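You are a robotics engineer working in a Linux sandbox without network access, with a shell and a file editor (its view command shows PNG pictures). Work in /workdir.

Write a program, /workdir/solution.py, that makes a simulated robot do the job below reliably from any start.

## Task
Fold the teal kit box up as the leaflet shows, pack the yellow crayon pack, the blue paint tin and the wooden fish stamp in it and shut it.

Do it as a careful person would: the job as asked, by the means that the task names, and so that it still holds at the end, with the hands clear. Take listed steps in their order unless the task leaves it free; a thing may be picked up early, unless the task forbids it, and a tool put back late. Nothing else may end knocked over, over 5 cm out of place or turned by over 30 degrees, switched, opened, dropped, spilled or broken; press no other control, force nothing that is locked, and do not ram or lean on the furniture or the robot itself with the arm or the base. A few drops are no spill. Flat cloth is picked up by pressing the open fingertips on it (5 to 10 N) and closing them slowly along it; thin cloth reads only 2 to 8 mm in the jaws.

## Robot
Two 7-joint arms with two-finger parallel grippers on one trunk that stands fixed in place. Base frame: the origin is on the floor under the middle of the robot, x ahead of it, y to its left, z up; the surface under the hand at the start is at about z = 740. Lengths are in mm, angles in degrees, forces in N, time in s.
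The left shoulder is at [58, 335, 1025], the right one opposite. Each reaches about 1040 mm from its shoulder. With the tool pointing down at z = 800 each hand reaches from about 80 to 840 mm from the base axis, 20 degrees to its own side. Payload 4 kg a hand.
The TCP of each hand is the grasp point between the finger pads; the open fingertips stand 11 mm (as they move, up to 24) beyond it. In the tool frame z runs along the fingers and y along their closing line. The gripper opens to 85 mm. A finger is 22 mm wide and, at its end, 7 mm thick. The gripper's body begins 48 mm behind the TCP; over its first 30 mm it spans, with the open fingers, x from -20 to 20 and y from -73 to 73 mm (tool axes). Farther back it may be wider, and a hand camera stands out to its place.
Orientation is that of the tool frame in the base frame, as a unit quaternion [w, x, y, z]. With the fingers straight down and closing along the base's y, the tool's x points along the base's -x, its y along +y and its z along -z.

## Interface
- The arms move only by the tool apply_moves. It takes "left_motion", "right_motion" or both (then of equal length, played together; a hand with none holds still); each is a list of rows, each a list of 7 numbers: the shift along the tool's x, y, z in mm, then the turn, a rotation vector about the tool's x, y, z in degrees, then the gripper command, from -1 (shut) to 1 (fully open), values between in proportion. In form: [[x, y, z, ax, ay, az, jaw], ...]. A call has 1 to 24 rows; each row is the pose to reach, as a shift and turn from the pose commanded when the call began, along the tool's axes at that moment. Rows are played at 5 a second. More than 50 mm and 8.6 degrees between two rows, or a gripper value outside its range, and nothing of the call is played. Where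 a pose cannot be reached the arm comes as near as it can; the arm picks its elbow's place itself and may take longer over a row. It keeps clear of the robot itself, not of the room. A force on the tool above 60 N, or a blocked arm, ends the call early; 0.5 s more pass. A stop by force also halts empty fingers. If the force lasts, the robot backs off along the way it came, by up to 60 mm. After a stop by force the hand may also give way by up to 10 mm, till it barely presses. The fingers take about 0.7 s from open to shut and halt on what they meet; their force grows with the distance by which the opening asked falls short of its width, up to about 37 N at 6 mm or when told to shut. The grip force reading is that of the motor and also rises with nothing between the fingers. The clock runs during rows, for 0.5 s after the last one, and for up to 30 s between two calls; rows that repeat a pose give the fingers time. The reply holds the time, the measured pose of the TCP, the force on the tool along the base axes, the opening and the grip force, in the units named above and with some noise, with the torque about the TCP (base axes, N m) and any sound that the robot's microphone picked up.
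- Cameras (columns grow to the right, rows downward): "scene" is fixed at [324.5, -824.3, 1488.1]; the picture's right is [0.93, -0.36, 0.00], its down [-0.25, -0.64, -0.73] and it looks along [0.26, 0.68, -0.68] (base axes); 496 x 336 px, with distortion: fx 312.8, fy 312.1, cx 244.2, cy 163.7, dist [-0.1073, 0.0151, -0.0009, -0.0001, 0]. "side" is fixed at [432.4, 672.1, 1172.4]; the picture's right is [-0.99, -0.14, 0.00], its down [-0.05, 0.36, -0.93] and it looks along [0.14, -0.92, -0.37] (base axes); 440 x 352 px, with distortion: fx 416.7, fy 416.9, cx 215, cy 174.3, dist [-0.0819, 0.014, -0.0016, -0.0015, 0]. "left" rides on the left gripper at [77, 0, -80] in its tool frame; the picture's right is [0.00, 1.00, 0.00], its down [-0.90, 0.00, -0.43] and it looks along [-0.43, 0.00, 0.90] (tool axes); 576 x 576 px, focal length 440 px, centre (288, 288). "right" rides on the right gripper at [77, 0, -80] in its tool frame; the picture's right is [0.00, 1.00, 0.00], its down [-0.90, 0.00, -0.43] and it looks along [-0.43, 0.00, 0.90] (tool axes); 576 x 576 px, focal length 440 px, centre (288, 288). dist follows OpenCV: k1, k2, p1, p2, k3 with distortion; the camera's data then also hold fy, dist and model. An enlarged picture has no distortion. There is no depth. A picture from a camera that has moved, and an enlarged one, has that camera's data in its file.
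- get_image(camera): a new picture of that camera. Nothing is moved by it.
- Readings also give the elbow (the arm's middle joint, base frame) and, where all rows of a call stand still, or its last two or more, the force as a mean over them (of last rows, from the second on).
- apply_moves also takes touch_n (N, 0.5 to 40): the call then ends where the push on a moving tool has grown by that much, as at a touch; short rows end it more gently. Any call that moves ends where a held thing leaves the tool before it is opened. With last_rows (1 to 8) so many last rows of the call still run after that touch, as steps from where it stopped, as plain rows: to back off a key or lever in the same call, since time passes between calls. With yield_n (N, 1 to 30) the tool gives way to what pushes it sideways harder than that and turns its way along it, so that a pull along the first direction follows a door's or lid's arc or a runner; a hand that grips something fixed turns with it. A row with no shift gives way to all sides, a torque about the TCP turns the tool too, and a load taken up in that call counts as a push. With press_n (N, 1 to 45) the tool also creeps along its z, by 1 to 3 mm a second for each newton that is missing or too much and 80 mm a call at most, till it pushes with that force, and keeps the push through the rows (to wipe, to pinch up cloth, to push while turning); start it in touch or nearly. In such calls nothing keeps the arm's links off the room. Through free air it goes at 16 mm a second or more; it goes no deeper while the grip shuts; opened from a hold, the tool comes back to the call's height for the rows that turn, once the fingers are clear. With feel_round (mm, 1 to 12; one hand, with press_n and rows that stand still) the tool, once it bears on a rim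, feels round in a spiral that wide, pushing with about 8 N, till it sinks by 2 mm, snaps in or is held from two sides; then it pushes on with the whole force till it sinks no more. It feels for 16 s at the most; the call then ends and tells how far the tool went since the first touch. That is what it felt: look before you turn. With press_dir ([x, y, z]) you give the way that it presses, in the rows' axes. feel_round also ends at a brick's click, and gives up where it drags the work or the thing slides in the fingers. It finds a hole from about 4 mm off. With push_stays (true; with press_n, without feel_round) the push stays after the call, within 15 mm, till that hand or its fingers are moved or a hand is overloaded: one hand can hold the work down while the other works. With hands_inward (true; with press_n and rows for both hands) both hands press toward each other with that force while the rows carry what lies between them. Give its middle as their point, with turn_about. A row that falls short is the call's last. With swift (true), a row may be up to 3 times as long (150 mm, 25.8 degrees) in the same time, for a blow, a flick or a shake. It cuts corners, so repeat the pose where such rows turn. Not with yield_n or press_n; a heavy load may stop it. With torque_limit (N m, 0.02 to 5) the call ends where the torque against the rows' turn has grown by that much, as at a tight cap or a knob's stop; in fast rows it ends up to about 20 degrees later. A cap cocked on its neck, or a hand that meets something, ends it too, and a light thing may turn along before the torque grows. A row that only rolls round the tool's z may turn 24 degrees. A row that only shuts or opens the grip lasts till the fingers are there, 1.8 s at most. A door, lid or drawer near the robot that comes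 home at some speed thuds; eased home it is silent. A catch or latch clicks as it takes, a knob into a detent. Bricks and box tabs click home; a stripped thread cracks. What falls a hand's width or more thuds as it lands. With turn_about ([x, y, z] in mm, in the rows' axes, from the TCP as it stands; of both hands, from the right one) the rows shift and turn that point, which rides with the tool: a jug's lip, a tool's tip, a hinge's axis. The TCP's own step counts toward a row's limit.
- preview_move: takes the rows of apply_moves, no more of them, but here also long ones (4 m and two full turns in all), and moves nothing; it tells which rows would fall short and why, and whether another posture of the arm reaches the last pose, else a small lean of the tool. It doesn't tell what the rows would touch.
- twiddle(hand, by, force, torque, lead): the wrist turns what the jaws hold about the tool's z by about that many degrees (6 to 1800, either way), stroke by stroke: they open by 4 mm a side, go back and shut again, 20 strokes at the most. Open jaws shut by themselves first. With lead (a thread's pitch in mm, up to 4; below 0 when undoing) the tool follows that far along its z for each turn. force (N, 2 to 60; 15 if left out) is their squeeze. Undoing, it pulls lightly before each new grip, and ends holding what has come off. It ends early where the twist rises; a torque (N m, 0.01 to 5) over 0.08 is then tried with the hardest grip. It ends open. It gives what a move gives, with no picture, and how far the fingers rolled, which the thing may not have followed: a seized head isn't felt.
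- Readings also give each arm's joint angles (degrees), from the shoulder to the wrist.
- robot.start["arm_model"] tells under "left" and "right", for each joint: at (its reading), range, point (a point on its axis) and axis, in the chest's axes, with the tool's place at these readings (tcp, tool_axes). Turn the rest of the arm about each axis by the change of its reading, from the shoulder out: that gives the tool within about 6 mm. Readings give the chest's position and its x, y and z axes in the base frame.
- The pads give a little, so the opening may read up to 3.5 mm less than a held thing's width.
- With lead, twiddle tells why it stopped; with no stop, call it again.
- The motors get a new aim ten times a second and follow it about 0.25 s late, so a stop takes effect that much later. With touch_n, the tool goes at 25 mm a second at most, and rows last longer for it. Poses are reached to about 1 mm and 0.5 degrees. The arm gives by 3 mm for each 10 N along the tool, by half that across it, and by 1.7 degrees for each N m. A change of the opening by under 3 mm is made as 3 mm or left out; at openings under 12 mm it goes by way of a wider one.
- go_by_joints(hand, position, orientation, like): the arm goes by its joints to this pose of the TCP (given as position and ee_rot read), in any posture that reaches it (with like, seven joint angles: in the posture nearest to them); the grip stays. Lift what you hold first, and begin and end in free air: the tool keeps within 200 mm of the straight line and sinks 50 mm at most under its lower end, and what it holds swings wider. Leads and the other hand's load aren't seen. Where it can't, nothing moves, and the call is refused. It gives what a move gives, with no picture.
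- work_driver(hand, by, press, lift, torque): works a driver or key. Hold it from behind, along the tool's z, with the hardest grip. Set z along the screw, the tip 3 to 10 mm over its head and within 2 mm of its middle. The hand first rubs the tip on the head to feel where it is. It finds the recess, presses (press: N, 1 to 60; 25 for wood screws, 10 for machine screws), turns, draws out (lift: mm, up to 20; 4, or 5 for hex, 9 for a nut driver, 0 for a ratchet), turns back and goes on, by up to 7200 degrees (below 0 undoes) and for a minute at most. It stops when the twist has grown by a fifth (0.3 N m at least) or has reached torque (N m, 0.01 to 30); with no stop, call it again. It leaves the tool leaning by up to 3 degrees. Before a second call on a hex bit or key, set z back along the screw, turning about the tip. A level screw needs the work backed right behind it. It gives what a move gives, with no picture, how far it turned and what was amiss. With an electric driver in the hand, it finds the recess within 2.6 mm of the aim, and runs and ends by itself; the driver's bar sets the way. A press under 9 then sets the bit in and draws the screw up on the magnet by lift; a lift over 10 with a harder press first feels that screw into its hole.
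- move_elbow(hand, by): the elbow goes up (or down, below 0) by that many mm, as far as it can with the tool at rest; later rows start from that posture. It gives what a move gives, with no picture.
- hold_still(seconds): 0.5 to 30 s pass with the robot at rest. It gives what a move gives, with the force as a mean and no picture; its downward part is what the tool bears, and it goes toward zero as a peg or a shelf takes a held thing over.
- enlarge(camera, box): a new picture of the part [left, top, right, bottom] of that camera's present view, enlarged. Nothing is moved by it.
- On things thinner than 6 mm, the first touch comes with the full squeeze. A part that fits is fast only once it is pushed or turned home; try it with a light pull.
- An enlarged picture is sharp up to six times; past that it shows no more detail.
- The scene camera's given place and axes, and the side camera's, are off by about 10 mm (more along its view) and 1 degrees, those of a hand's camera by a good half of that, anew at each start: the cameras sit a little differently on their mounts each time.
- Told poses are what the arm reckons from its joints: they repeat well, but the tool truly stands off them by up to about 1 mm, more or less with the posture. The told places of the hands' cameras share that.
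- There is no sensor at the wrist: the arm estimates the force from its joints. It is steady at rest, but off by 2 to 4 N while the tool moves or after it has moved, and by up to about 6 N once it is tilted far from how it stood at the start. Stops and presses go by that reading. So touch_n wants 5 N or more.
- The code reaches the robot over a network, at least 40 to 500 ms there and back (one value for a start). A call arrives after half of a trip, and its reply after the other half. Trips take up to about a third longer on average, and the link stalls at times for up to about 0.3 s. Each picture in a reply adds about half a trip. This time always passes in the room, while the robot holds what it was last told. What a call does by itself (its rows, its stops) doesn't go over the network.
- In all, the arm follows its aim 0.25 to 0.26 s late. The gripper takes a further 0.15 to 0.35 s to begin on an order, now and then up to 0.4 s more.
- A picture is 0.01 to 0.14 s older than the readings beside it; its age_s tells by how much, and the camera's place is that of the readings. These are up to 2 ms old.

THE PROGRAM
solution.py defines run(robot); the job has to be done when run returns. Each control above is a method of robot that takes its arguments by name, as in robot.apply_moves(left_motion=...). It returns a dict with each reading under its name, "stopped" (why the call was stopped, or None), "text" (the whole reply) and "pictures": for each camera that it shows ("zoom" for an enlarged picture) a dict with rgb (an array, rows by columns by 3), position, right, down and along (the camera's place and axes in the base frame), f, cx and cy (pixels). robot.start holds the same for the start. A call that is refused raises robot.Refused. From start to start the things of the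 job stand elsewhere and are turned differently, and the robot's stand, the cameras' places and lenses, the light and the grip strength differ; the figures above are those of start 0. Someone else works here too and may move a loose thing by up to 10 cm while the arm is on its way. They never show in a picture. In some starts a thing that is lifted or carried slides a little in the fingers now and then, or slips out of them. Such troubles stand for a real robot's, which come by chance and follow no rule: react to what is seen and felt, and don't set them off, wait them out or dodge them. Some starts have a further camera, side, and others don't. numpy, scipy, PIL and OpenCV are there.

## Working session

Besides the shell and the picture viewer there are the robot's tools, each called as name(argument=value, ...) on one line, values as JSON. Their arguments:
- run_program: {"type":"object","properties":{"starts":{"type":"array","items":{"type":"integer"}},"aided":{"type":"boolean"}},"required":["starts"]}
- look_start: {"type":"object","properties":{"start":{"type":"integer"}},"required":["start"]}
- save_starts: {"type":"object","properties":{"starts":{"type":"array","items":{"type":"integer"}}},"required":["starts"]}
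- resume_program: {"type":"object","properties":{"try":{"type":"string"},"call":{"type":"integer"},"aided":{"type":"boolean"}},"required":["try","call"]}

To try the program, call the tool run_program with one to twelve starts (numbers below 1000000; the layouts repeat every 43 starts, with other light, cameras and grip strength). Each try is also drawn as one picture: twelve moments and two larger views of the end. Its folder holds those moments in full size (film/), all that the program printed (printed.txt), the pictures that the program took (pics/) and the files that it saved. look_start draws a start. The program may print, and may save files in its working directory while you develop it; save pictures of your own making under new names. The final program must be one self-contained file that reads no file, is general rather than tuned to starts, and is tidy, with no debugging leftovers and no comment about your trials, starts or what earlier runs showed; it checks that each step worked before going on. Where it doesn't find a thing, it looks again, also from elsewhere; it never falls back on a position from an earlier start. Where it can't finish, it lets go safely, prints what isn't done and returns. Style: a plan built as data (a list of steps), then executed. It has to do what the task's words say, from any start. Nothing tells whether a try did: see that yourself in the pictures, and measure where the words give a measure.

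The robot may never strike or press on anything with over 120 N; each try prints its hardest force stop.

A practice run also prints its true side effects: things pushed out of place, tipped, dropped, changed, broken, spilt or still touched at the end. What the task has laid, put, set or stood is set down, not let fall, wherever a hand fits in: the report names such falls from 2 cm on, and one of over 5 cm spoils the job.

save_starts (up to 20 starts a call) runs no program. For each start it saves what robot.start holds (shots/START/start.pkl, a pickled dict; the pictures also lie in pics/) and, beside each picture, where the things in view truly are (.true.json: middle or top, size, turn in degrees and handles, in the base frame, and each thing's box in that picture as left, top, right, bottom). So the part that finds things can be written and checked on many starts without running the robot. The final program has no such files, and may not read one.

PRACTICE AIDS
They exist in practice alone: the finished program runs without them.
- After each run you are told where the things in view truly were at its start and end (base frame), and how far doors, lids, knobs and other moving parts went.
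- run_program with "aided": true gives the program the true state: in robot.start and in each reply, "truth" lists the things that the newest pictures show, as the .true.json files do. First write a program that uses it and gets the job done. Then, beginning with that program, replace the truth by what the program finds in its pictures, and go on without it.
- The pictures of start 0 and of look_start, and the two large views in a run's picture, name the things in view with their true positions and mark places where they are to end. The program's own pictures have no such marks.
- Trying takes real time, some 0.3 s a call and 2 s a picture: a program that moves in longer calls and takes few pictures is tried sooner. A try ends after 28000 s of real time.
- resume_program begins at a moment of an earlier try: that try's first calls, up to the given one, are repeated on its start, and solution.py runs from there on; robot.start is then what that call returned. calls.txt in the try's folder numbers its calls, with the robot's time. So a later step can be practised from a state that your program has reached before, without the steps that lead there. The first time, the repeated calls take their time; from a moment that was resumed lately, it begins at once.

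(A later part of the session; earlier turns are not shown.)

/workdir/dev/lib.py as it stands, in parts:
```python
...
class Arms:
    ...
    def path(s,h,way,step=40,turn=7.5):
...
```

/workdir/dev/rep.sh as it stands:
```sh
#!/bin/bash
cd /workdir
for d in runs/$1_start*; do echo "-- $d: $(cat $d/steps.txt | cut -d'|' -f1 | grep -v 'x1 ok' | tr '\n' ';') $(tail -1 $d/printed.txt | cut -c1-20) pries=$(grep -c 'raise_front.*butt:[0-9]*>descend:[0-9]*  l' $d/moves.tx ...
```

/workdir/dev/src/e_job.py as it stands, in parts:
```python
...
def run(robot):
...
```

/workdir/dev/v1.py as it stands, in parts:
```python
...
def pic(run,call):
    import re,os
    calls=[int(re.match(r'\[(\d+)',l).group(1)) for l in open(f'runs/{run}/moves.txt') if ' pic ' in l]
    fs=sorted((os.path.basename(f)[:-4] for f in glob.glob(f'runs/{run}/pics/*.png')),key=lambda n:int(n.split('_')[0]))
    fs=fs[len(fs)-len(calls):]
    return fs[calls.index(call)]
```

```bash
cd /workdir; dev/rep.sh 058; for s in 4 17 21 5 26 30 38 40; do echo "== $s"; grep -E 'raise_front' runs/058_start$s/moves.txt | grep -vE 'descend|stand|pic' | sed 's/lock_front:[0-9]*>//; s/TEXT.*row \([0-9]*\).*held thing.*/HELD \1/' | cut -c1-130 | head -12; done
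```

```text
-- runs/058_start17: [196] t=411 roll the front wall in and lock its tabs x2 ok ;[284] t=595 fold the lid's wings and flap up x2 ok ;[426] t=986 shut the lid x2 ok ; ALL DONE pries=6
    nS=90 nFE=90 h2=97 nBE=91 h0=90 BW=88 h1=82 fS=90 fFE=90 fBE=90 nW=90 LID=93 FL=87 fW=92 box[-2.5  5.7] 89.4
-- runs/058_start21: [250] t=563 roll the front wall in and lock its tabs x4 ok ; ALL DONE pries=10
    nS=90 nBE=92 BW=90 nFE=90 h0=90 h1=82 fS=90 nW=90 fBE=90 h2=97 LID=93 FL=87 fW=94 fFE=90 box[1.4 1. ] 0.7
-- runs/058_start26: [79] t=183 fold the near side up x3 ok ; ALL DONE pries=4
    nS=91 nBE=93 nFE=90 BW=90 h0=90 h2=98 h1=82 nW=90 fS=90 LID=92 FL=87 fBE=93 fW=93 fFE=90 box[-0.9  0.1] 0.4
-- runs/058_start30: [320] t=779 pack the paint tin x2 ok ; ALL DONE pries=4
    nS=90 nBE=94 BW=88 nFE=90 h0=90 nW=90 fS=90 h1=81 LID=94 fBE=91 FL=86 fW=92 h2=98 fFE=90 box[0.7 1.5] 0.9
-- runs/058_start38: [263] t=575 fold the lid's wings and flap up x2 ok ; ALL DONE pries=4
    nFE=90 nS=90 h0=90 h1=81 h2=98 nBE=91 fFE=90 fS=90 BW=88 fBE=92 nW=90 LID=92 fW=92 FL=87 box[-1.3  1.1] -0.1
-- runs/058_start4: [256] t=588 roll the front wall in and lock its tabs x5 FAILED ; [256] t=588 roll the pries=12
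    nS=91 nBE=94 nFE=94 fS=88 fBE=92 h2=3 h1=13 fFE=92 box[-1.1  1.5] 0.3
-- runs/058_start40:  ALL DONE pries=4
    nS=90 nBE=93 nFE=90 BW=88 h0=90 h1=81 h2=98 nW=90 fS=90 LID=94 FL=86 fW=93 fBE=91 fFE=90 box[1.  0.2] 0.7
-- runs/058_start5:  ALL DONE pries=4
    BW=89 nBE=93 nS=90 fBE=92 LID=92 fS=90 nW=89 h0=90 fW=93 nFE=90 FL=88 h2=98 h1=81 fFE=90 box[0.6 0.2] 0.6
== 4
[144] 352 raise_front:852>butt:721  l:[  0.6 200.    3.6] F[-1.6  1.7  9.2] g30  box[-0.5  0.7] 0.1
[145] 354 raise_front:852>butt:724  l:[  1.7 191.2   3.4] F[-1.7 15.1 11.5] g32  box[-0.5  0.7] 0.1
[146] 360 raise_front:853  l:[ 0.4 64.2 96.7] F[0.3 0.8 0.4] g30 h1=10 box[-0.5 -0.3] 0.1
[147] 361 raise_front:855  l:[  0.6  61.1 129.7] F[-0.7  1.7 -1.5] g30  box[-0.5 -0.3] 0.1
[152] 370 raise_front:852>butt:721  l:[  0.6 200.2   3.7] F[-2.   2.4  9.9] g31 h1=6 box[-0.5 -0.3] 0.1
[153] 373 raise_front:852>butt:724  l:[  1.7 189.8   3.3] F[-2.1 14.6 12.2] g32  box[-0.5 -0.3] 0.1
[154] 375 raise_front:853  l:[  1.6 189.    9. ] F[-1.2  0.2 -1. ] g30 h2=2 h1=12 box[-0.5 -1.3] 0.1 HELD 4
[176] 419 raise_front:852>butt:721  l:[  0.2 200.2   3.4] F[-2.2  2.2 10.3] g30 h2=0 h1=6 box[-0.9  1.5] 0.2
[177] 421 raise_front:852>butt:724  l:[  0.8 191.2   3. ] F[-1.6 16.5 10.4] g32  box[-0.9  1.5] 0.2
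[178] 423 raise_front:853  l:[  0.8 190.5   8.8] F[-1.3  1.1 -0.2] g30 h2=2 h1=11 box[-0.9  0.5] 0.2 HELD 4
[200] 471 raise_front:852>butt:721  l:[ -0.2 200.2   3.5] F[-2.6  0.6 11.9] g30 h2=0 h1=6 box[-0.8  1.7] 0.2
[201] 474 raise_front:852>butt:724  l:[  0.9 191.2   3.2] F[-1.7 16.2 12.3] g32  box[-0.8  1.7] 0.2
== 17
[144] 306 raise_front:852>butt:721  l:[ -0.2 199.6   3. ] F[-1.4  1.1 11. ] g30  box[-0.5  1.2] -0.7
[145] 308 raise_front:852>butt:724  l:[  0.5 191.7   2.9] F[ 0.1 15.9 10.5] g32  box[-0.5  1.2] -0.7
[146] 314 raise_front:853  l:[-0.5 63.6 95. ] F[ 2.  -1.5  1.3] g30 h2=4 h1=8 box[-0.5  0.2] -0.7
[147] 315 raise_front:855  l:[ -0.6  60.6 127.7] F[-0.5 -0.9  1.1] g30  box[-0.5  0.2] -0.7
[152] 323 raise_front:852>butt:721  l:[ -0.1 199.5   3.5] F[ 0.3 -0.6  9.2] g30 h1=4 box[-0.5  0.2] -0.7
[153] 326 raise_front:852>butt:724  l:[  0.9 190.2   3.1] F[-1.1 13.9 10.1] g32  box[-0.5  0.2] -0.7
[154] 327 raise_front:853  l:[  0.5 189.1  10.1] F[0.8 0.4 0.1] g30 h2=6 h1=10 box[-0.5 -0.8] -0.7 HELD 4
[176] 368 raise_front:852>butt:721  l:[ -0.1 199.7   3.1] F[-1.1  0.2  9.1] g30 h2=2 h1=4 box[-1.5  1.6] -0.7
[177] 370 raise_front:852>butt:724  l:[  0.5 191.8   2.8] F[-2.2 13.9 11.6] g32  box[-1.5  1.6] -0.7
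[178] 375 raise_front:853  l:[-0.4 64.5 95.8] F[0.7 1.6 2.3] g30 h2=15 h0=85 h1=24 box[-1.5  1.6] -0.7
[179] 377 raise_front:855  l:[ -0.1  59.8 128.3] F[ 0.4  0.  -0.2] g30 h2=7 h0=41 h1=12 box[-1.5  1.6] -0.7
== 21
[149] 351 raise_front:852>butt:721  l:[  0.5 199.1   3.1] F[-2.3  1.2  4.3] g30  box[-0.1  1.1] 0.5
[150] 353 raise_front:852>butt:724  l:[  1.8 191.9   3.1] F[-3.8 16.9  6.3] g32  box[-0.1  1.1] 0.5
[151] 358 raise_front:853  l:[-0.4 63.8 97.3] F[-1.1  0.8 -1.5] g30 h1=9 h2=4 box[-0.1  0.1] 0.5
[152] 360 raise_front:855  l:[ -0.   60.4 129.8] F[-1.   0.3 -2.5] g30  box[-0.1  0.1] 0.5
[157] 369 raise_front:852>butt:721  l:[  0.1 199.8   3.4] F[-2.4  0.3  6.6] g30 h1=4 h2=2 box[-0.1  0.1] 0.5
[158] 371 raise_front:852>butt:724  l:[  1.1 189.9   3.2] F[-1.6 13.1  9.6] g32 h1=6 box[-0.1  0.1] 0.5
[159] 373 raise_front:853  l:[  0.7 189.3   7.1] F[-1.2  0.5 -1.6] g30 h1=9 h2=5 box[-0.1 -0.9] 0.5 HELD 4
[181] 417 raise_front:852>butt:721  l:[  0.3 199.5   3.4] F[-3.1  0.5  6.9] g30 h1=4 h2=2 box[0.1 1.5] 0.5
[182] 419 raise_front:852>butt:724  l:[  1.7 191.1   3.1] F[-2.1 14.5  8.8] g32  box[0.1 1.5] 0.5
[183] 421 raise_front:853  l:[  1.1 190.4   5.3] F[-0.   0.9 -2.3] g30 h1=8 h2=4 box[ 0.2 -0.5] -0.5 HELD 3
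[205] 465 raise_front:852>butt:721  l:[  0.3 199.8   3.1] F[-2.9  0.5  6.9] g30 h1=4 h2=2 box[0.2 1.2] -0.4
[206] 468 raise_front:852>butt:724  l:[  1.2 191.6   2.9] F[-4.1 15.5  8.5] g32  box[0.2 1.2] -0.4
== 5
[144] 332 raise_front:852>butt:721  l:[  0.1 199.6   3.4] F[-0.7  1.2  8.9] g30  box[-0.1  0.8] 0.2
[145] 335 raise_front:852>butt:724  l:[  1.2 191.    3.1] F[-2.  15.3 11.1] g33  box[-0.1  0.8] 0.2
[146] 340 raise_front:853  l:[-0.4 64.4 96.4] F[-0.1  1.2  1.3] g30 h1=9 box[-0.  -0.2] 0.2
[147] 343 raise_front:855  l:[ -0.1  61.  128.4] F[-0.5  0.1 -0.9] g30  box[-0.  -0.2] 0.2
[152] 351 raise_front:852>butt:721  l:[  0.5 198.7   3.7] F[-1.5  2.   9. ] g31 h1=6 box[-0.  -0.2] 0.2
[153] 353 raise_front:852>butt:724  l:[  1.4 189.    3.2] F[-1.4 13.4  9.7] g33  box[-0.  -0.2] 0.2
[154] 359 raise_front:853  l:[-0.2 65.2 97.4] F[1.4 0.8 2.5] g31 h0=84 h2=11 h1=26 box[-0.  -0.2] 0.2
[155] 360 raise_front:855  l:[  0.2  60.7 130.6] F[ 0.5 -0.6 -1.2] g30 h0=41 h2=4 h1=12 box[-0.  -0.2] 0.2
== 26
[185] 445 raise_front:852>butt:721  l:[  0.  201.4   3.4] F[-1.5  0.5  8.8] g30  box[-0.2  0.1] 0.4
[186] 447 raise_front:852>butt:724  l:[  1.6 190.9   3. ] F[-2.2 11.6 11.8] g32  box[-0.2  0.1] 0.4
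[187] 453 raise_front:853  l:[-0.7 65.9 95.7] F[ 0.4  1.8 -1.5] g30 h1=7 box[-0.2  0.1] 0.4
[188] 455 raise_front:855  l:[ -0.8  62.2 128.5] F[ 0.2 -0.6 -0.2] g30  box[-0.2  0.1] 0.4
[193] 464 raise_front:852>butt:721  l:[  0.1 199.2   3.5] F[-1.4  2.1 10.8] g31  box[-0.2  0.1] 0.4
[194] 467 raise_front:852>butt:724  l:[  1.6 189.8   3.1] F[-0.9 13.2 12.1] g33  box[-0.2  0.1] 0.4
[195] 472 raise_front:853  l:[ 0.7 64.5 96.3] F[-0.5  1.4  1.3] g31 h0=86 h2=8 h1=24 box[-0.2  0.1] 0.4
[196] 474 raise_front:855  l:[  0.8  61.1 128.4] F[0.9 1.3 0.2] g30 h0=42 h2=2 h1=12 box[-0.2  0.1] 0.4
== 30
[148] 366 raise_front:852>butt:721  l:[ -0.7 200.3   3.5] F[-0.8  2.   8.7] g30  box[0.4 2. ] 0.5
[149] 368 raise_front:852>butt:724  l:[  1.2 192.    3.3] F[ 0.3 16.1  9.8] g33  box[0.4 1. ] 0.5
[150] 374 raise_front:853  l:[-0.1 63.8 95.9] F[-0.   0.9 -1.3] g30 h1=9 h2=4 box[0.4 1. ] 0.5
[151] 376 raise_front:855  l:[  0.2  60.4 128.7] F[ 0.8  0.  -1.7] g30  box[0.4 1. ] 0.5
[156] 386 raise_front:852>butt:721  l:[ -0.2 199.4   3.5] F[-1.9  3.1  9.9] g30 h1=4 h2=2 box[0.4 1. ] 0.5
[157] 388 raise_front:852>butt:724  l:[  1.5 190.    3.5] F[-0.9 16.  10.7] g33  box[0.4 1. ] 0.5
[158] 394 raise_front:853  l:[ 0.3 64.2 96.9] F[1.5 1.8 2.1] g30 h0=81 h1=28 h2=16 box[0.4 1. ] 0.5
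[159] 396 raise_front:855  l:[  0.2  60.5 128.8] F[ 2.1  1.1 -1.7] g30 h0=40 h1=13 h2=6 box[0.4 1. ] 0.5
== 38
[143] 320 raise_front:852>butt:721  l:[  0.2 199.1   2.5] F[ 0.1 -1.1  4.4] g30  box[-0.6  1.2] -0.7
[144] 323 raise_front:852>butt:724  l:[  1.  190.8   2.4] F[-1.3 14.2  8. ] g34  box[-0.6  1.2] -0.7
[145] 328 raise_front:853  l:[ 0.9 64.4 95.6] F[-0.5  0.9 -2. ] g30 h1=8 h2=2 box[-0.6  0.2] -0.7
[146] 330 raise_front:855  l:[  0.8  59.8 128.7] F[-0.2  0.7 -1.9] g30  box[-0.6  0.2] -0.7
[151] 338 raise_front:852>butt:721  l:[  0.8 200.2   2.8] F[0.4 0.7 8. ] g30 h1=4 box[-0.6  0.2] -0.7
[152] 340 raise_front:852>butt:724  l:[  1.6 189.9   2.6] F[-0.2 11.6  8.6] g33 h1=6 box[-0.6  0.2] -0.7
[153] 345 raise_front:853  l:[ 0.6 65.6 96.6] F[1.  2.4 2.6] g30 h0=86 h1=21 h2=11 box[-0.6  0.2] -0.7
[154] 347 raise_front:855  l:[  0.9  61.6 128.8] F[ 1.5 -1.1 -2.3] g30 h0=42 h1=11 h2=5 box[-0.6  0.2] -0.7
== 40
[148] 322 raise_front:852>butt:721  l:[  1.1 200.    4. ] F[-1.1  2.3  8.9] g30  box[0.3 0.2] 0.7
[149] 324 raise_front:852>butt:724  l:[  2.7 191.    3.7] F[-1.6 15.5 13. ] g32  box[0.3 0.2] 0.7
[150] 330 raise_front:853  l:[ 1.  64.9 96. ] F[0.2 0.2 1.2] g30 h1=9 h2=3 box[ 0.3 -0.8] 0.7
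[151] 331 raise_front:855  l:[  0.9  61.1 129.1] F[0.4 1.5 0.3] g30  box[ 0.3 -0.8] 0.7
[156] 340 raise_front:852>butt:721  l:[  0.2 200.2   4.1] F[-1.7  2.7 10.1] g31 h1=4 box[ 0.3 -0.8] 0.7
[157] 342 raise_front:852>butt:724  l:[  2.  189.4   3.6] F[-1.2 14.  10.4] g32 h1=6 box[ 0.3 -0.8] 0.7
[158] 347 raise_front:853  l:[-0.1 65.1 96.6] F[-1.2  2.7  2.4] g30 h0=83 h1=27 h2=14 box[ 0.3 -0.8] 0.7
[159] 349 raise_front:855  l:[ -0.6  60.6 128.7] F[0.7 1.  0.5] g30 h0=40 h1=13 h2=5 box[ 0.3 -0.8] 0.7
```

```bash
cd /workdir; sed -n '/== shut the lid #1/,$p' runs/058_start17/moves.txt | cut -c1-230 | tail -48; echo; sed -n '/== fold the near side up #1/,/== slide/p' runs/058_start26/moves.txt | grep -E 'hold|pry' | cut -c1-140
```

```text
[387] 814 shut:1096  l:[  1.4  90.4 119.1] F[-0.3  1.8 -2.2] g0  box[-1.3  4.4] -0.5
[388] 816 shut:1097  l:[  0.7  78.2 112.4] F[-0.3  2.8 -1.1] g0 BW=88 LID=65 FL=103 box[-1.3  4.4] -0.5
[389] 818 shut:1098  l:[ 0.3 87.3 62.1] F[-2.1  3.3 -1.8] g0 r:[-0.9 21.8 76.3] F[ 0.2 -2.9  1.6] g0 LID=83 FL=108 box[-1.3  3.4] -0.5
[390] 819 shut:1100  l:[  0.4 116.7  72.9] F[-0.7  1.6 -1.8] g0 FL=94 box[-1.3  3.4] -0.5
[391] 821 shut:1101  l:[  0.1 187.3 142.7] F[-0.3  1.2 -1.4] g0  box[-1.3  3.4] -0.5
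[392] 824 shut:1102  r:[-0.8 34.6 53.1] F[-3.3 -1.5  7.3] g0 LID=92 FL=89 box[-1.3  3.4] -0.5
[393] 855 shut:1104>wait:511  l:[  0.8 187.  142.1] F[-0.1  1.  -1.3] g0 r:[-0.4 35.  53.1] F[-2.1 -1.2  7.5] g0  box[-1.3  4.4] -0.5
[394] 885 shut:1104>wait:511  l:[  0.8 187.  142.1] F[-0.1  1.2 -1.2] g0 r:[-0.2 35.1 53.1] F[-2.1 -1.   7.2] g0  box[-1.3  4.4] -0.5
[395] 916 shut:1104>wait:511  l:[  0.8 187.  142.1] F[ 0.   1.2 -1.3] g0 r:[-0.2 35.1 53.2] F[-1.8 -0.9  7.2] g0  box[-1.3  4.4] -0.5
[396] 918 shut:1105  r:[-1.3 34.2 73.9] F[-0.5  0.3 -1.5] g0 FL=87 box[-1.3  4.4] -0.5
[397] 920 is_shut:1120>clear:589>approach:485  r:[ -0.8  27.1 147.9] F[ 0.4 -1.   0.2] g0  box[-1.3  4.4] -0.5
[398] 930 is_shut:1121>wait:511  l:[  0.9 187.  142.1] F[ 0.1  0.9 -1.2] g0 r:[ -0.5  27.1 148. ] F[ 0.1 -0.8 -0.1] g0  box[-1.3  4.4] -0.5
[399] 932 is_shut:1122>look:606>stand:595>approach:485  l:[-50.6 298.3 209.6] F[-1.  -0.2 -1.6] g85  box[-1.3  4.4] -0.5
[400] 936 is_shut:1122>look:606>stand:595>approach:485  r:[  1.8  52.4 249.1] F[-0.8  1.  -0.9] g85  box[-1.3  4.4] -0.5
[401] 936 is_shut:1122>look:607>view:598 pic right
[402] 936 is_shut:1122>look:607>view:598 pic left
   fit 2 share 0.43 [ 498.6 -110.5    1.7] err[ 1.5 -2.5] 0.7 nS=90 nFE=90 nBE=90 fS=90 fFE=90 fBE=90 h0=90 h1=82 h2=98 FL=88 fW=94 nW=94 BW=88 LID=92
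   fit 2 share 0.24 [485.9 -46.1   1.6] err[-9.4 62.2] 0.6 nS=90 nFE=90 nBE=90 fS=90 fFE=90 fBE=90 h0=90 h1=82 h2=98 FL=88 fW=94 nW=94 BW=83 LID=93
[403] 936 is_shut:1122>look:614>view:598 pic scene
[404] 938 is_shut:1122>look:606>stand:595>approach:485  l:[230.2 193.9 210.6] F[-1.3 -1.   0. ] g85  box[-31.7 -26.9] -60.5
[405] 939 is_shut:1122>look:606>stand:595>approach:485  r:[ 46.5  25.4 248.8] F[ 0.2 -1.8 -1.3] g85  box[-31.7 -26.9] -60.5
[406] 939 is_shut:1122>look:607>view:598 pic right
[407] 939 is_shut:1122>look:607>view:598 pic left
   fit 2 share 0.32 [ 496.2 -102.6   89.6] err[5.4 0.8] 88.6 nS=90 nFE=90 nBE=90 fS=90 fFE=90 fBE=90 h0=90 h1=82 h2=98 FL=88 fW=94 nW=94 BW=105 LID=87
   fit 2 share 0.42 [ 502.3 -105.2   91.7] err[ 2.6 -5.4] -89.3 nS=90 nFE=90 nBE=90 fS=90 fFE=90 fBE=90 h0=90 h1=82 h2=98 FL=88 fW=94 nW=94 BW=108 LID=80
[408] 941 is_shut:1122>look:606>stand:595>approach:485  l:[297.2  50.8 209.5] F[ 1.   1.7 -0.1] g85  box[-2.6  5.4] 89.3
[409] 944 is_shut:1122>look:606>stand:595>approach:485  r:[-293.6   70.6  208.4] F[ 0.7 -1.  -0.3] g85  box[-2.6  5.4] 89.3
[410] 944 is_shut:1122>look:607>view:598 pic right
[411] 944 is_shut:1122>look:607>view:598 pic left
   fit 2 share 0.53 [ 503.4 -105.9   91.8] err[ 1.9 -6.5] -89.2 nS=90 nFE=90 nBE=90 fS=90 fFE=90 fBE=90 h0=90 h1=82 h2=98 FL=88 fW=94 nW=94 BW=108 LID=81
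[412] 946 is_shut:1122>look:606>stand:595>approach:485  l:[297.   50.6 210.8] F[0.3 0.4 0.2] g85  box[-1.9  6.5] 89.2
[413] 949 is_shut:1122>look:606>stand:595>approach:485  r:[ 53.4  -2.5 248.6] F[ 0.9 -0.9 -0.9] g85  box[-1.9  6.5] 89.2
[414] 949 is_shut:1122>look:607>view:598 pic right
[415] 949 is_shut:1122>look:607>view:598 pic left
   fit 2 share 0.50 [ 502.2 -105.1   91.6] err[ 2.7 -5.3] -89.4 nS=90 nFE=90 nBE=90 fS=90 fFE=90 fBE=90 h0=90 h1=82 h2=98 FL=88 fW=94 nW=94 BW=105 LID=85
== shut the lid #2
[416] 953 shut:1083>stand:595>approach:485  r:[-292.8   67.2  209.7] F[-1.1  1.6 -0.7] g85  box[-2.7  5.3] 89.4
[417] 958 shut:1085>descend:561  l:[  0.1 118.7  74.3] F[-1.5 -1.5  1.2] g0  box[-2.7  5.3] 89.4
[418] 960 shut:1085>descend:563  l:[  0.5 117.9  30.6] F[-1.3 -1.4  4.1] g0  box[-2.7  5.3] 89.4
[419] 962 shut:1086  l:[ -0.1 104.7  30.2] F[-3.5 -0.2  2. ] g0  box[-2.7  5.3] 89.4
[420] 965 shut:1087  r:[-162.  -137.1  199.2] F[-2.6 -0.3 -1.1] g0  box[-2.7  5.3] 89.4 TEXT['right hand out of reach, approached as far as the arm can: row 7 (row 7: joint 6, 7 at its end (1 is at the shoulder); short by 16.0 mm 
[421] 967 is_shut:1120>clear:589>approach:485  l:[  0.7 119.  155.7] F[-2.  -1.6  0.4] g0  box[-2.7  5.3] 89.4
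[422] 978 is_shut:1121>wait:511  l:[  0.5 119.3 155.2] F[-2.1 -1.9  0.2] g0 r:[-161.9 -137.1  199.1] F[-2.4 -0.5 -1.2] g0  box[-2.7  5.3] 89.4
[423] 982 is_shut:1122>look:606>stand:595>approach:485  l:[297.5  50.7 209.6] F[-2.  -0.4  0.6] g85  box[-2.7  5.3] 89.4
[424] 986 is_shut:1122>look:606>stand:595>approach:485  r:[ 52.6  -1.9 248.6] F[ 0.2 -0.8  0.1] g85  box[-2.7  5.3] 89.4
[425] 986 is_shut:1122>look:607>view:598 pic right
[426] 986 is_shut:1122>look:607>view:598 pic left
   fit 2 share 0.51 [ 502.6 -105.3   91.6] err[ 2.5 -5.7] -89.4 nS=90 nFE=90 nBE=90 fS=90 fFE=90 fBE=90 h0=90 h1=82 h2=98 FL=88 fW=94 nW=94 BW=106 LID=84

[14] 41 fold:779>hold:570>stand:595>approach:485  r:[ -78.5 -291.1  209.9] F[-1.5  0.9 -1.5] g85  box[ 0.4 -0.2] 0.1
[15] 44 fold:779>hold:570>stand:595>approach:485  l:[ 27.7  20.  118.9] F[ 1.3 -0.6  2.5] g0  box[ 0.4 -0.2] 0.1
[16] 45 fold:779>hold:571>descend:561  l:[24.7 22.5 50. ] F[-1.3  1.2  1. ] g0  box[ 0.4 -0.2] 0.1
[17] 47 fold:779>hold:571>descend:563  l:[25.  22.  13.8] F[-1.9  1.1  2.4] g0  box[ 0.4 -0.2] 0.1
[18] 49 fold:779>hold:573  l:[25.7 21.5  3.3] F[-7.8  7.  22.5] g0  box[ 0.3 -1.2] 0.1
[19] 50 fold:779>hold:575>bear:503  l:[25.6 21.5  3.2] F[-5.5  4.4 30.4] g0  box[ 0.3 -1.2] 0.1
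[20] 52 fold:779>hold:575>bear:503  l:[25.7 21.5  3.2] F[-2.7  1.3 31.5] g0  box[ 0.3 -1.2] 0.1
[21] 53 fold:779>hold:575>bear:503  l:[25.7 21.5  3.2] F[-3.6  2.  34.5] g0  box[ 0.3 -1.2] 0.1
[22] 53 fold:779>hold:576>view:598 pic right
[23] 56 fold:781>bend:764>pry:744>butt:720>descend:561  r:[-164.4    0.5   66. ] F[ 0.3 -0.4  0.2] g0  box[ 0.3 -1.2] 0.1
[24] 60 fold:781>bend:764>pry:744>butt:720>descend:563  r:[-160.6   -0.     7.7] F[-1.3  1.4  0.9] g0  box[ 0.3 -1.2] 0.1
[25] 62 fold:781>bend:764>pry:744>butt:721  r:[-160.1   -0.4    0.1] F[-1.3 -0.9  8.3] g0  box[ 0.3 -1.2] 0.1
[26] 64 fold:781>bend:764>pry:744>butt:724  r:[-154.7    0.4    0.5] F[-22.   -0.6  15.4] g0  box[ 0.3 -1.2] 0.1
[27] 66 fold:781>bend:764>pry:748  r:[-152.3    0.4    0.8] F[0.2 1.1 1.3] g0  box[ 5.3 -1.6] 0.1 TEXT['stopped in row 3 (left hand): the fo
[34] 82 fold:779>hold:570>stand:595>approach:485  r:[ -81.2 -291.   208.6] F[ 0.   1.5 -0.9] g85  box[-0.3 -0.5] -0.3
[35] 85 fold:779>hold:570>stand:595>approach:485  l:[ 27.1  21.3 119.8] F[-1.9  0.5  0.7] g0  box[-0.3 -0.5] -0.3
[36] 87 fold:779>hold:571>descend:561  l:[24.2 20.4 48.7] F[-1.4  0.8  0.9] g0  box[-0.3 -0.5] -0.3
[37] 90 fold:779>hold:571>descend:563  l:[25.1 21.8 14.9] F[-0.7  1.2  1.7] g0  box[-0.3 -0.5] -0.3
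[38] 92 fold:779>hold:573  l:[25.6 21.4  3.5] F[-5.2  6.4 19.8] g0  box[-0.4 -1.5] -0.3
[39] 94 fold:779>hold:575>bear:503  l:[25.6 21.4  3.3] F[-3.2  4.8 28.2] g0  box[-0.4 -1.5] -0.3
[40] 95 fold:779>hold:575>bear:503  l:[25.6 21.3  3.3] F[-2.4  3.  31.4] g0  box[ 0.6 -1.5] -0.3
[41] 96 fold:779>hold:575>bear:503  l:[25.6 21.3  3.3] F[-1.1  0.8 33.1] g0  box[ 0.6 -1.5] -0.3
[42] 96 fold:779>hold:576>view:598 pic right
[43] 100 fold:781>bend:764>pry:744>butt:720>descend:561  r:[-161.5   -0.2   64.4] F[-0.7 -1.9 -0.2] g0  box[ 0.6 -1.5] -0.3
[44] 103 fold:781>bend:764>pry:744>butt:720>descend:563  r:[-162.5   -0.2    6.2] F[0.8 1.1 0.9] g0  box[ 0.6 -1.5] -0.3
[45] 105 fold:781>bend:764>pry:744>butt:721  r:[-162.4   -0.1    0.1] F[-0.1 -1.7 11.8] g0  box[ 0.6 -1.5] -0.3
[46] 107 fold:781>bend:764>pry:744>butt:724  r:[-154.6    0.8    0.4] F[-20.7  -0.7  15.9] g0  box[ 0.6 -1.5] -0.3
[47] 108 fold:781>bend:764>pry:748  r:[-152.4    0.6    0.5] F[-19.   -1.4   9. ] g0  box[ 2.7 -0.7] -0.3
[48] 111 fold:781>bend:764>pry:754  r:[-148.7   -0.1   19.6] F[ 1.1  0.8 -1. ] g0 nS=3 box[ 3. -1.] 0.7 TEXT['stopped in row 11 (left hand):
[55] 128 fold:779>hold:570>stand:595>approach:485  r:[ -87.2 -288.3  209.3] F[-0.  -0.3 -0.4] g85  box[ 0.  -0.9] -0.0
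[56] 131 fold:779>hold:570>stand:595>approach:485  l:[ 28.   20.4 118. ] F[-2.9  0.6  1. ] g0  box[ 0.  -0.9] -0.0
[57] 133 fold:779>hold:571>descend:561  l:[24.7 21.9 49.2] F[-2.1  0.4  2. ] g0  box[ 0.  -0.9] -0.0
[58] 135 fold:779>hold:571>descend:563  l:[24.6 21.8 14.1] F[-0.4  0.8  2.4] g0  box[ 0.  -0.9] -0.0
[59] 137 fold:779>hold:573  l:[25.9 20.9  3.6] F[-6.1  8.9 22.3] g0  box[ 0.  -0.9] -0.0
[60] 138 fold:779>hold:575>bear:503  l:[25.9 20.9  3.6] F[-3.1  2.9 29.1] g0  box[ 0.  -0.9] -0.0
[61] 139 fold:779>hold:575>bear:503  l:[25.9 21.   3.5] F[-1.8  1.7 32.2] g0  box[ 0.  -0.9] -0.0
[62] 139 fold:779>hold:576>view:598 pic right
[63] 143 fold:781>bend:764>pry:744>butt:720>descend:561  r:[-162.8   -0.4   63. ] F[ 0.6 -0.3  2. ] g0  box[ 0.  -0.9] -0.0
[64] 146 fold:781>bend:764>pry:744>butt:720>descend:563  r:[-160.4   -1.3    6.5] F[ 0.1  1.6 -0.9] g0  box[ 0.  -0.9] -0.0
[65] 148 fold:781>bend:764>pry:744>butt:721  r:[-160.3   -0.8    0.4] F[-2.2 -0.3  9.8] g0  box[ 0.  -0.9] -0.0
[66] 151 fold:781>bend:764>pry:744>butt:724  r:[-154.4   -0.2    0.5] F[-22.6  -0.4  13.9] g0  box[ 0.  -0.9] -0.0
[67] 152 fold:781>bend:764>pry:748  r:[-150.    -1.     0.5] F[-18.2   0.7   4.9] g0  box[ 5.1 -0.4] -0.0
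[68] 157 fold:781>bend:764>pry:754  r:[-136.9   -1.    51.8] F[ 1.1  0.6 -2.4] g0 nS=24 box[ 0.  -0.5] 1.0
```

```bash
cd /workdir; for s in 17 38; do sed -n "/== fold the lid's wings and flap up #1/,/== raise/p" runs/058_start$s/moves.txt | grep -E 'fit|==|pry:7|wait' | grep -v descend | sed 's/fold:[0-9]*>bend:[0-9]*>//' | cut -c1-170; done; sed -n '/== pack the paint tin #1/,/== pack the fish/p' runs/058_start30/moves.txt | grep -E 'find|grip|descend' | cut -c1-120; grep -h -A1 'carry:[0-9]*>view' runs/058_start*/moves.txt | grep find; ls runs/058_start17/pics | tail -8
```

```text
== fold the lid's wings and flap up #1
   fit 1 share 0.78 [ 487.7 -112.7   -0.4] err[ 0.7 -0.7] 0.6 nS=90 nFE=90 nBE=90 fS=90 fFE=90 fBE=90 h0=90 h1=82 h2=98
[213] 436 pry:744>butt:721  r:[ 150.2 -223.2   -0. ] F[-0.5  0.2  4.5] g0  box[-0.6  0.1] -0.5
[214] 438 pry:744>butt:724  r:[ 140.8 -222.1    0.3] F[15.7  1.4 -0.3] g0  box[-0.6  0.1] -0.5
[215] 439 pry:748  r:[ 139.  -223.2    4. ] F[16.3  0.3 -1. ] g0 fW=5 box[-0.6  0.1] -0.5
[216] 443 pry:754  r:[ 129.5 -221.9   45.7] F[0.5 1.9 0.5] g0 fW=21 box[ 3.9 -0.9] -0.5
[220] 457 wait:511  l:[   4.  -203.2    3. ] F[-2.7  3.2 31.5] g0 r:[  67.9 -222.2   13.8] F[1.  0.8 3.9] g0  box[ 3.9 -0.9] -0.5
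[224] 467 pry:744>butt:721  r:[-149.4 -221.9   -3.4] F[ 0.8 -0.9  0. ] g0  box[ 3.9 -0.9] -0.5
[225] 469 pry:744>butt:724  r:[-139.3 -223.     0.3] F[-12.6  -0.8   3.2] g0  box[ 5.9 -0.9] -0.5
[226] 470 pry:748  r:[-137.2 -223.2    0.3] F[-14.7  -0.6   3.7] g0  box[ 6.9 -0.8] -0.5
[227] 471 pry:748  r:[-135.5 -223.5    0.4] F[-16.1   0.1   4.1] g0  box[ 7.9 -0.8] -0.5
[228] 475 pry:754  r:[-129.4 -222.6   44.9] F[ 0.5  0.5 -2.5] g0  box[0.8 0.2] 0.5
[232] 489 wait:511  l:[   5.4 -202.6    3. ] F[ 3.4 -0.8 27.5] g0 r:[ -66.  -222.    10.9] F[-1.   0.7  0.1] g0  box[0.8 0.2] 0.5
[236] 500 pry:744>butt:721  r:[  -0.3 -370.1    3.3] F[-3.5 -2.4  9.1] g30  box[0.8 0.2] 0.5
[237] 502 pry:744>butt:724  r:[   0.7 -361.1    3.3] F[ -1.7 -13.4   7. ] g32  box[0.8 0.2] 0.5
[238] 503 pry:748  r:[   0.1 -359.3    3.7] F[ -0.9 -15.9  -0.3] g32  box[0.8 1.2] 0.5
[239] 504 pry:748  r:[  -0.2 -358.7    3.5] F[ -1.  -17.9   0.5] g32  box[0.8 2.2] 0.5
[240] 508 pry:754  r:[  -0.1 -349.5   47.8] F[ 0.7  0.1 -1.4] g30 FL=19 box[ 0.8 -1.8] 0.5
[244] 521 wait:511  l:[   4.4 -204.3    3.2] F[ 1.2  2.1 29.5] g0 r:[   0.4 -317.    23.2] F[ 2.2 -1.6  1.8] g0  box[ 0.8 -1.8] 0.5
   fit 2 share 0.89 [ 492.7 -110.6    0.4] err[ 0.7 -0.6] 0.4 nS=90 nFE=90 nBE=90 fS=90 fFE=90 fBE=90 h0=90 h1=82 h2=98 FL=78 fW=-13 nW=-5
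   fit 2 share 0.86 [ 493.5 -111.6    0.5] err[ 1.5 -1.6] 0.5 nS=90 nFE=90 nBE=90 fS=90 fFE=90 fBE=90 h0=90 h1=82 h2=98 FL=78 fW=94 nW=-1
== fold the lid's wings and flap up #2
   fit 1 share 0.75 [ 493.7 -112.5    0.5] err[ 0.6 -1.5] 0.5 nS=90 nFE=90 nBE=90 fS=90 fFE=90 fBE=90 h0=90 h1=82 h2=98 FL=78 fW=94 nW=-1
[266] 557 pry:744>butt:721  r:[-149.1 -221.6   -0. ] F[-1.3  0.  10.7] g0  box[-0.5  0.6] -0.5
[267] 559 pry:744>butt:724  r:[-145.  -221.9    0.2] F[-22.8   1.4  17.8] g0  box[-0.5  0.6] -0.5
[268] 560 pry:748  r:[-141.3 -222.6    0.2] F[-19.4   2.2   5.5] g0  box[1.5 0.6] -0.5
[269] 564 pry:754  r:[-129.  -222.4   45.5] F[-0.9 -0.2 -1.9] g0 nW=19 box[0.4 0.6] 0.5
[273] 577 wait:511  l:[   5.5 -200.2    3.3] F[ 3.8  0.6 29.6] g0 r:[ -65.8 -221.1   12.9] F[-0.5  0.4  3.2] g0  box[0.4 0.6] 0.5
   fit 2 share 0.78 [ 496.8 -111.3    1.2] err[ 0.8 -2.3] 0.2 nS=90 nFE=90 nBE=90 fS=90 fFE=90 fBE=90 h0=90 h1=82 h2=98 FL=85 fW=93 nW=-1
   fit 2 share 0.82 [ 497.4 -111.6    1.1] err[ 1.4 -2.6] 0.1 nS=90 nFE=90 nBE=90 fS=90 fFE=90 fBE=90 h0=90 h1=82 h2=98 FL=85 fW=94 nW=94
== raise the back wall #1
== fold the lid's wings and flap up #1
   fit 1 share 0.86 [ 486.6 -112.    -0.3] err[ 0.6 -1. ] -0.3 nS=90 nFE=90 nBE=90 fS=90 fFE=90 fBE=90 h0=90 h1=82 h2=98
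[191] 415 pry:744>butt:721  r:[ 149.9 -221.2    0.1] F[-3.8  1.2  7.6] g0  box[ 0.1 -1. ] 0.3
[192] 418 pry:744>butt:724  r:[ 141.3 -221.     0.5] F[15.6  0.9 -0.6] g0  box[-0.9 -1. ] -0.7
[193] 419 pry:748  r:[ 139.5 -221.8    3.7] F[15.6  0.4 -2.7] g0 fW=4 box[-0.9 -1. ] -0.7
[194] 420 pry:748  r:[ 137.3 -222.4    4.6] F[17.4 -0.5 -2.4] g0 fW=6 box[-1.9 -1. ] -0.7
[195] 424 pry:754  r:[ 129.6 -220.4   46. ] F[-2.5  0.7 -2.4] g0 h2=98 fW=19 box[ 4.3 -1. ] -0.7
[199] 437 wait:511  l:[   4.3 -202.9    2.4] F[-2.5  0.6 29.2] g0 r:[  67.6 -221.2   13.8] F[ 2.  -0.8  3.2] g0  box[ 4.3 -2. ] -0.7
[203] 446 pry:744>butt:721  r:[-149.  -221.6   -3.6] F[-2.9  0.2  0.6] g0  box[ 4.3 -2. ] -0.7
[204] 449 pry:744>butt:724  r:[-138.5 -222.3    0.5] F[-14.5  -0.5   1.1] g0  box[ 7.3 -1. ] -0.7
[205] 450 pry:748  r:[-136.8 -222.5    0.3] F[-15.4  -1.3   1.6] g0  box[ 8.3 -1. ] -0.7
[206] 451 pry:748  r:[-134.7 -222.4    0.5] F[-17.3  -1.6   2.5] g0  box[ 9.3 -1. ] -0.7
[207] 455 pry:754  r:[-128.5 -221.9   45.1] F[-0.4 -0.7 -3.7] g0  box[1.5 0. ] 0.3
[211] 468 wait:511  l:[   4.7 -201.6    2.5] F[ 4.3 -2.  27.6] g0 r:[ -66.1 -222.3   12. ] F[-1.5 -0.4  0.3] g0  box[1.5 0. ] 0.3
[215] 477 pry:744>butt:721  r:[  -0.2 -369.2    3.3] F[-1.8 -0.6  8.1] g30  box[1.5 0. ] 0.3
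[216] 479 pry:744>butt:724  r:[   0.8 -360.6    3.2] F[ -0.7 -14.4   5.9] g33  box[1.5 0. ] 0.3
[217] 480 pry:748  r:[   0.2 -358.5    3.7] F[ -0.2 -15.7  -1.4] g33  box[1.5 2. ] 0.3
[218] 481 pry:748  r:[   0.  -357.7    4.1] F[ -0.1 -17.3  -1.5] g34  box[1.5 2. ] 0.3
[219] 485 pry:754  r:[  -0.1 -348.1   47.1] F[-2.2  1.3 -1.5] g30 FL=21 box[ 1.5 -2. ] 0.3
[223] 499 wait:511  l:[   4.  -204.     2.5] F[ 2.9  3.1 30.3] g0 r:[   0.6 -316.    23.4] F[-1.5 -2.2  0.6] g0  box[ 1.5 -2. ] 0.3
   fit 2 share 0.89 [ 491.2 -108.6   -0.2] err[ 1.2 -1.6] -0.2 nS=90 nFE=90 nBE=90 fS=90 fFE=90 fBE=90 h0=90 h1=82 h2=98 FL=80 fW=-13 nW=-6
   fit 2 share 0.90 [ 491.2 -107.9   -0.2] err[ 1.2 -0.9] -0.2 nS=90 nFE=90 nBE=90 fS=90 fFE=90 fBE=90 h0=90 h1=82 h2=98 FL=80 fW=94 nW=3
== fold the lid's wings and flap up #2
   fit 1 share 0.78 [ 491.4 -109.7   -0.1] err[ 0.4 -0.7] -0.1 nS=90 nFE=90 nBE=90 fS=90 fFE=90 fBE=90 h0=90 h1=82 h2=98 FL=80 fW=94 nW=3
[245] 538 pry:744>butt:721  r:[-149.6 -221.8   -0.2] F[-1.4 -1.6 10.1] g0  box[-0.2 -1.1] 0.2
[246] 540 pry:744>butt:724  r:[-144.  -221.7    0.4] F[-22.7   0.   15.7] g0  box[-0.2 -1.1] 0.2
[247] 541 pry:748  r:[-140.9 -222.3    0.3] F[-21.   -0.7   4.4] g0  box[ 0.8 -0.1] 0.2
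[248] 545 pry:754  r:[-128.6 -221.8   45.3] F[-0.2 -0.1 -3. ] g0 nW=18 box[ 0.3 -0.1] 0.2
[252] 558 wait:511  l:[   4.2 -201.3    2.5] F[ 5.8 -2.4 28.5] g0 r:[ -65.6 -221.4   12.1] F[-3.2  0.2  4.3] g0  box[ 0.3 -0.1] 0.2
   fit 2 share 0.76 [ 494.8 -109.9    0.6] err[ 1.7 -2. ] 0.6 nS=90 nFE=90 nBE=90 fS=90 fFE=90 fBE=90 h0=90 h1=82 h2=98 FL=85 fW=94 nW=3
   fit 2 share 0.88 [ 494.8 -108.3    0.6] err[ 1.8 -0.3] 0.6 nS=90 nFE=90 nBE=90 fS=90 fFE=90 fBE=90 h0=90 h1=82 h2=98 FL=85 fW=94 nW=95
== raise the back wall #1
   find paint tin [556.9 258.3  88.9] err [ 1.9  0.3 -1.1] z757.0
   find paint tin [556.  257.7  90. ] err [ 1.  -0.3  0. ] z757.0
   find crayon pack None 
   find fish stamp [473.7 259.9  90.2] err [1.7 1.9 0.2] z758.0
[286] 699 pack:1048>pick:1016>descend:561  l:[ 19.9 372.5  70.2] F[ 0.7 -1.1  0.6] g70  box[0.6 1.7] 1.6
[287] 702 pack:1048>pick:1016>descend:563  l:[ 24.6 372.6  24.5] F[ 3.2  0.9 10.9] g73  box[0.6 1.7] 1.6
[290] 712 pack:1048>pick:1019>grip:507  l:[ 20.5 372.4  11.2] F[1.2 1.1 7. ] g27  box[0.6 1.7] 1.6
[291] 714 pack:1048>pick:1020>grip:507  l:[ 20.7 372.6  20.5] F[1.5 0.7 3.3] g73  box[0.6 1.7] 1.6
[292] 716 packed:1066>look:604>clear:585>grip:507  l:[ 20.6 372.6  24.5] F[0.7 0.4 1.5] g86  box[0.6 1.7] 1.6
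   find paint tin None 
   find paint tin [605.  264.6  80.3] err [ 1.  -0.4 -0.7] z757.0
   find paint tin [604.3 265.3  80.9] err [ 0.3  0.3 -0.1] z757.0
   find crayon pack None 
   find fish stamp None 
[303] 741 pack:1048>pick:1016>descend:561  l:[ 67.8 381.   70. ] F[-0.2  0.7  0.4] g70  box[0.6 1.5] 1.6
[304] 744 pack:1048>pick:1016>descend:563  l:[ 66.4 382.2  15.5] F[ 1.  -0.3  0.4] g70  box[0.6 1.5] 1.6
[307] 750 pack:1048>pick:1019>grip:507  l:[ 66.3 382.4   9.7] F[ 1.1 -0.6  0.3] g52  box[0.6 1.5] 1.6
   find paint tin [ 525.3 -163.6  176.6] err [ 5.3  0.4 -1.4] z822.0
[311] 759 pack:1050>carry:1036>descend:561  l:[ -4.6 -50.3  75.1] F[ 1.5  0.9 -0.4] g52  box[0.6 1.5] 1.6
[312] 763 pack:1050>carry:1036>descend:563  l:[ -7.6 -51.3  19.9] F[ 2.   0.2 -0.3] g52  box[0.6 1.5] 1.6
[314] 768 pack:1050>carry:1038>grip:507  l:[ -7.7 -50.6   7.3] F[0.8 0.2 0.1] g62  box[0.6 1.5] 1.6
   find paint tin [ 508.7 -165.6  176. ] err [-2.3 -1.6 -1. ] z752.0
   find crayon pack [464.3 -90.    0.6] err [-5.7 -2.   0.6] z823.0
   find paint tin [ 497.8 -164.1    0.5] err [-4.2 -1.1 -0.5] z822.0
   find fish stamp None 
   find crayon pack [486.2 -92.1 178. ] err [-8.8  0.9  0. ] z822.0
   find paint tin [ 510.2 -165.2  176.7] err [-11.8   1.8  -1.3] z820.0
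   find fish stamp None 
   find crayon pack [459.9 -88.6  -0.9] err [-3.1  0.4  0.1] z823.0
   find paint tin [ 489.2 -162.8  177.2] err [ 0.2  1.2 -0.8] z825.0
   find fish stamp None 
   find crayon pack [486.9 -84.2 176.5] err [-3.1  1.8 -2.5] z822.0
   find paint tin [ 525.3 -163.6  176.6] err [ 5.3  0.4 -1.4] z822.0
   find fish stamp None 
   find crayon pack [465.8 -85.8   1.3] err [-1.2 -1.8  1.3] z824.0
   find paint tin [ 494.  -160.6    0.4] err [-4.  -1.6 -0.6] z821.0
   find fish stamp None 
   find crayon pack [485.  -87.7  -1.4] err [-7.   1.3 -0.4] z820.0
   find paint tin [ 517.  -163.2   -0.9] err [-4.  -0.2 -0.9] z822.0
   find fish stamp None 
   find crayon pack [456.2 -87.1 177.6] err [-4.8  1.9 -1.4] z823.0
   find paint tin [ 489.4 -160.3  178. ] err [-0.6  1.7 -1. ] z825.0
   find fish stamp [536.4 -89.7  90.4] err [-4.6  1.3  0.4] z824.0
466_right.json
466_right.png
467_left.json
467_left.png
477_right.json
477_right.png
478_left.json
478_left.png
```

```bash
cd /workdir; cat dev/mont.py; cat dev/v1.py; ls runs/058_start17/pics | tail -14
```

```text
import sys,glob
from PIL import Image, ImageDraw
# usage: mont.py out cols size files...
out,cols,size=sys.argv[1],int(sys.argv[2]),int(sys.argv[3]); fs=sys.argv[4:]
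rot=False
if fs[0]=='-r': rot=True; fs=fs[1:]
ims=[Image.open(f).convert('RGB') for f in fs]
ims=[i.resize((size,int(size*i.height/i.width)),Image.LANCZOS) for i in ims]
if rot: ims=[i.rotate(180) for i in ims]
h=max(i.height for i in ims)
W=Image.new('RGB',(size*cols,h*((len(ims)+cols-1)//cols)))
for k,(i,f) in enumerate(zip(ims,fs)):
    ImageDraw.Draw(i).text((3,3),f.split('/')[-1],fill=(255,255,0))
    W.paste(i,(size*(k%cols),h*(k//cols)))
W.save(out)
import sys,json,glob; sys.path.insert(0,'.')
import numpy as np, cv2, solution as S
from PIL import Image
def load(p):
    d=json.load(open(p[:-4]+'.json')); d=d.get('camera_data',d)
    d={k:(np.array(v) if isinstance(v,list) else v) for k,v in d.items()}; d['rgb']=np.array(Image.open(p).convert('RGB')); return d
def mounts(run):
    l=[x for x in open(f'runs/{run}/moves.txt') if 'mounts' in x][0].split('mounts')[1]
    r,le=eval(l,{'array':np.array}); return {'right':r,'left':le}
def view(run,name): 
    cam=name.split('_')[1]; return S.View(load(f'runs/{run}/pics/{name}.png'),cam,mounts(run).get(cam,np.zeros(6)))
def overlay(v,frame,angles,col,im=None):
    im=v.picture['rgb'].copy() if im is None else im
    c,_=cv2.findContours(v.silhouette(frame,angles),cv2.RETR_LIST,cv2.CHAIN_APPROX_NONE); cv2.drawContours(im,c,-1,col,1); return im
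def pic(run,call):
    import re,os
    calls=[int(re.match(r'\[(\d+)',l).group(1)) for l in open(f'runs/{run}/moves.txt') if ' pic ' in l]
    fs=sorted((os.path.basename(f)[:-4] for f in glob.glob(f'runs/{run}/pics/*.png')),key=lambda n:int(n.split('_')[0]))
    fs=fs[len(fs)-len(calls):]
    return fs[calls.index(call)]
459_left.json
459_left.png
462_right.json
462_right.png
463_left.json
463_left.png
466_right.json
466_right.png
467_left.json
467_left.png
477_right.json
477_right.png
478_left.json
478_left.png
```

```bash
cd /workdir; python3 - <<'E'
import sys; sys.path.insert(0,'dev')
from v1 import *
import re,subprocess
r='058_start17'
fs=[pic(r,401),pic(r,402)]
files=[f'runs/{r}/pics/{f}.png' for f in fs]
r='058_start21'
calls=[int(re.match(r'\[(\d+)',l).group(1)) for l in open(f'runs/{r}/moves.txt') if ' pic ' in l and 'carry:' in l]
files+=[f'runs/{r}/pics/{pic(r,c)}.png' for c in calls]
calls=[int(re.match(r'\[(\d+)',l).group(1)) for l in open(f'runs/{r}/moves.txt') if ' pic ' in l and 'is_shut' in l]
files+=[f'runs/{r}/pics/{pic(r,calls[0])}.png']
subprocess.run(['python3','dev/mont.py','dev/m.png','3','440']+files)
E
```

```text
(no output)
```

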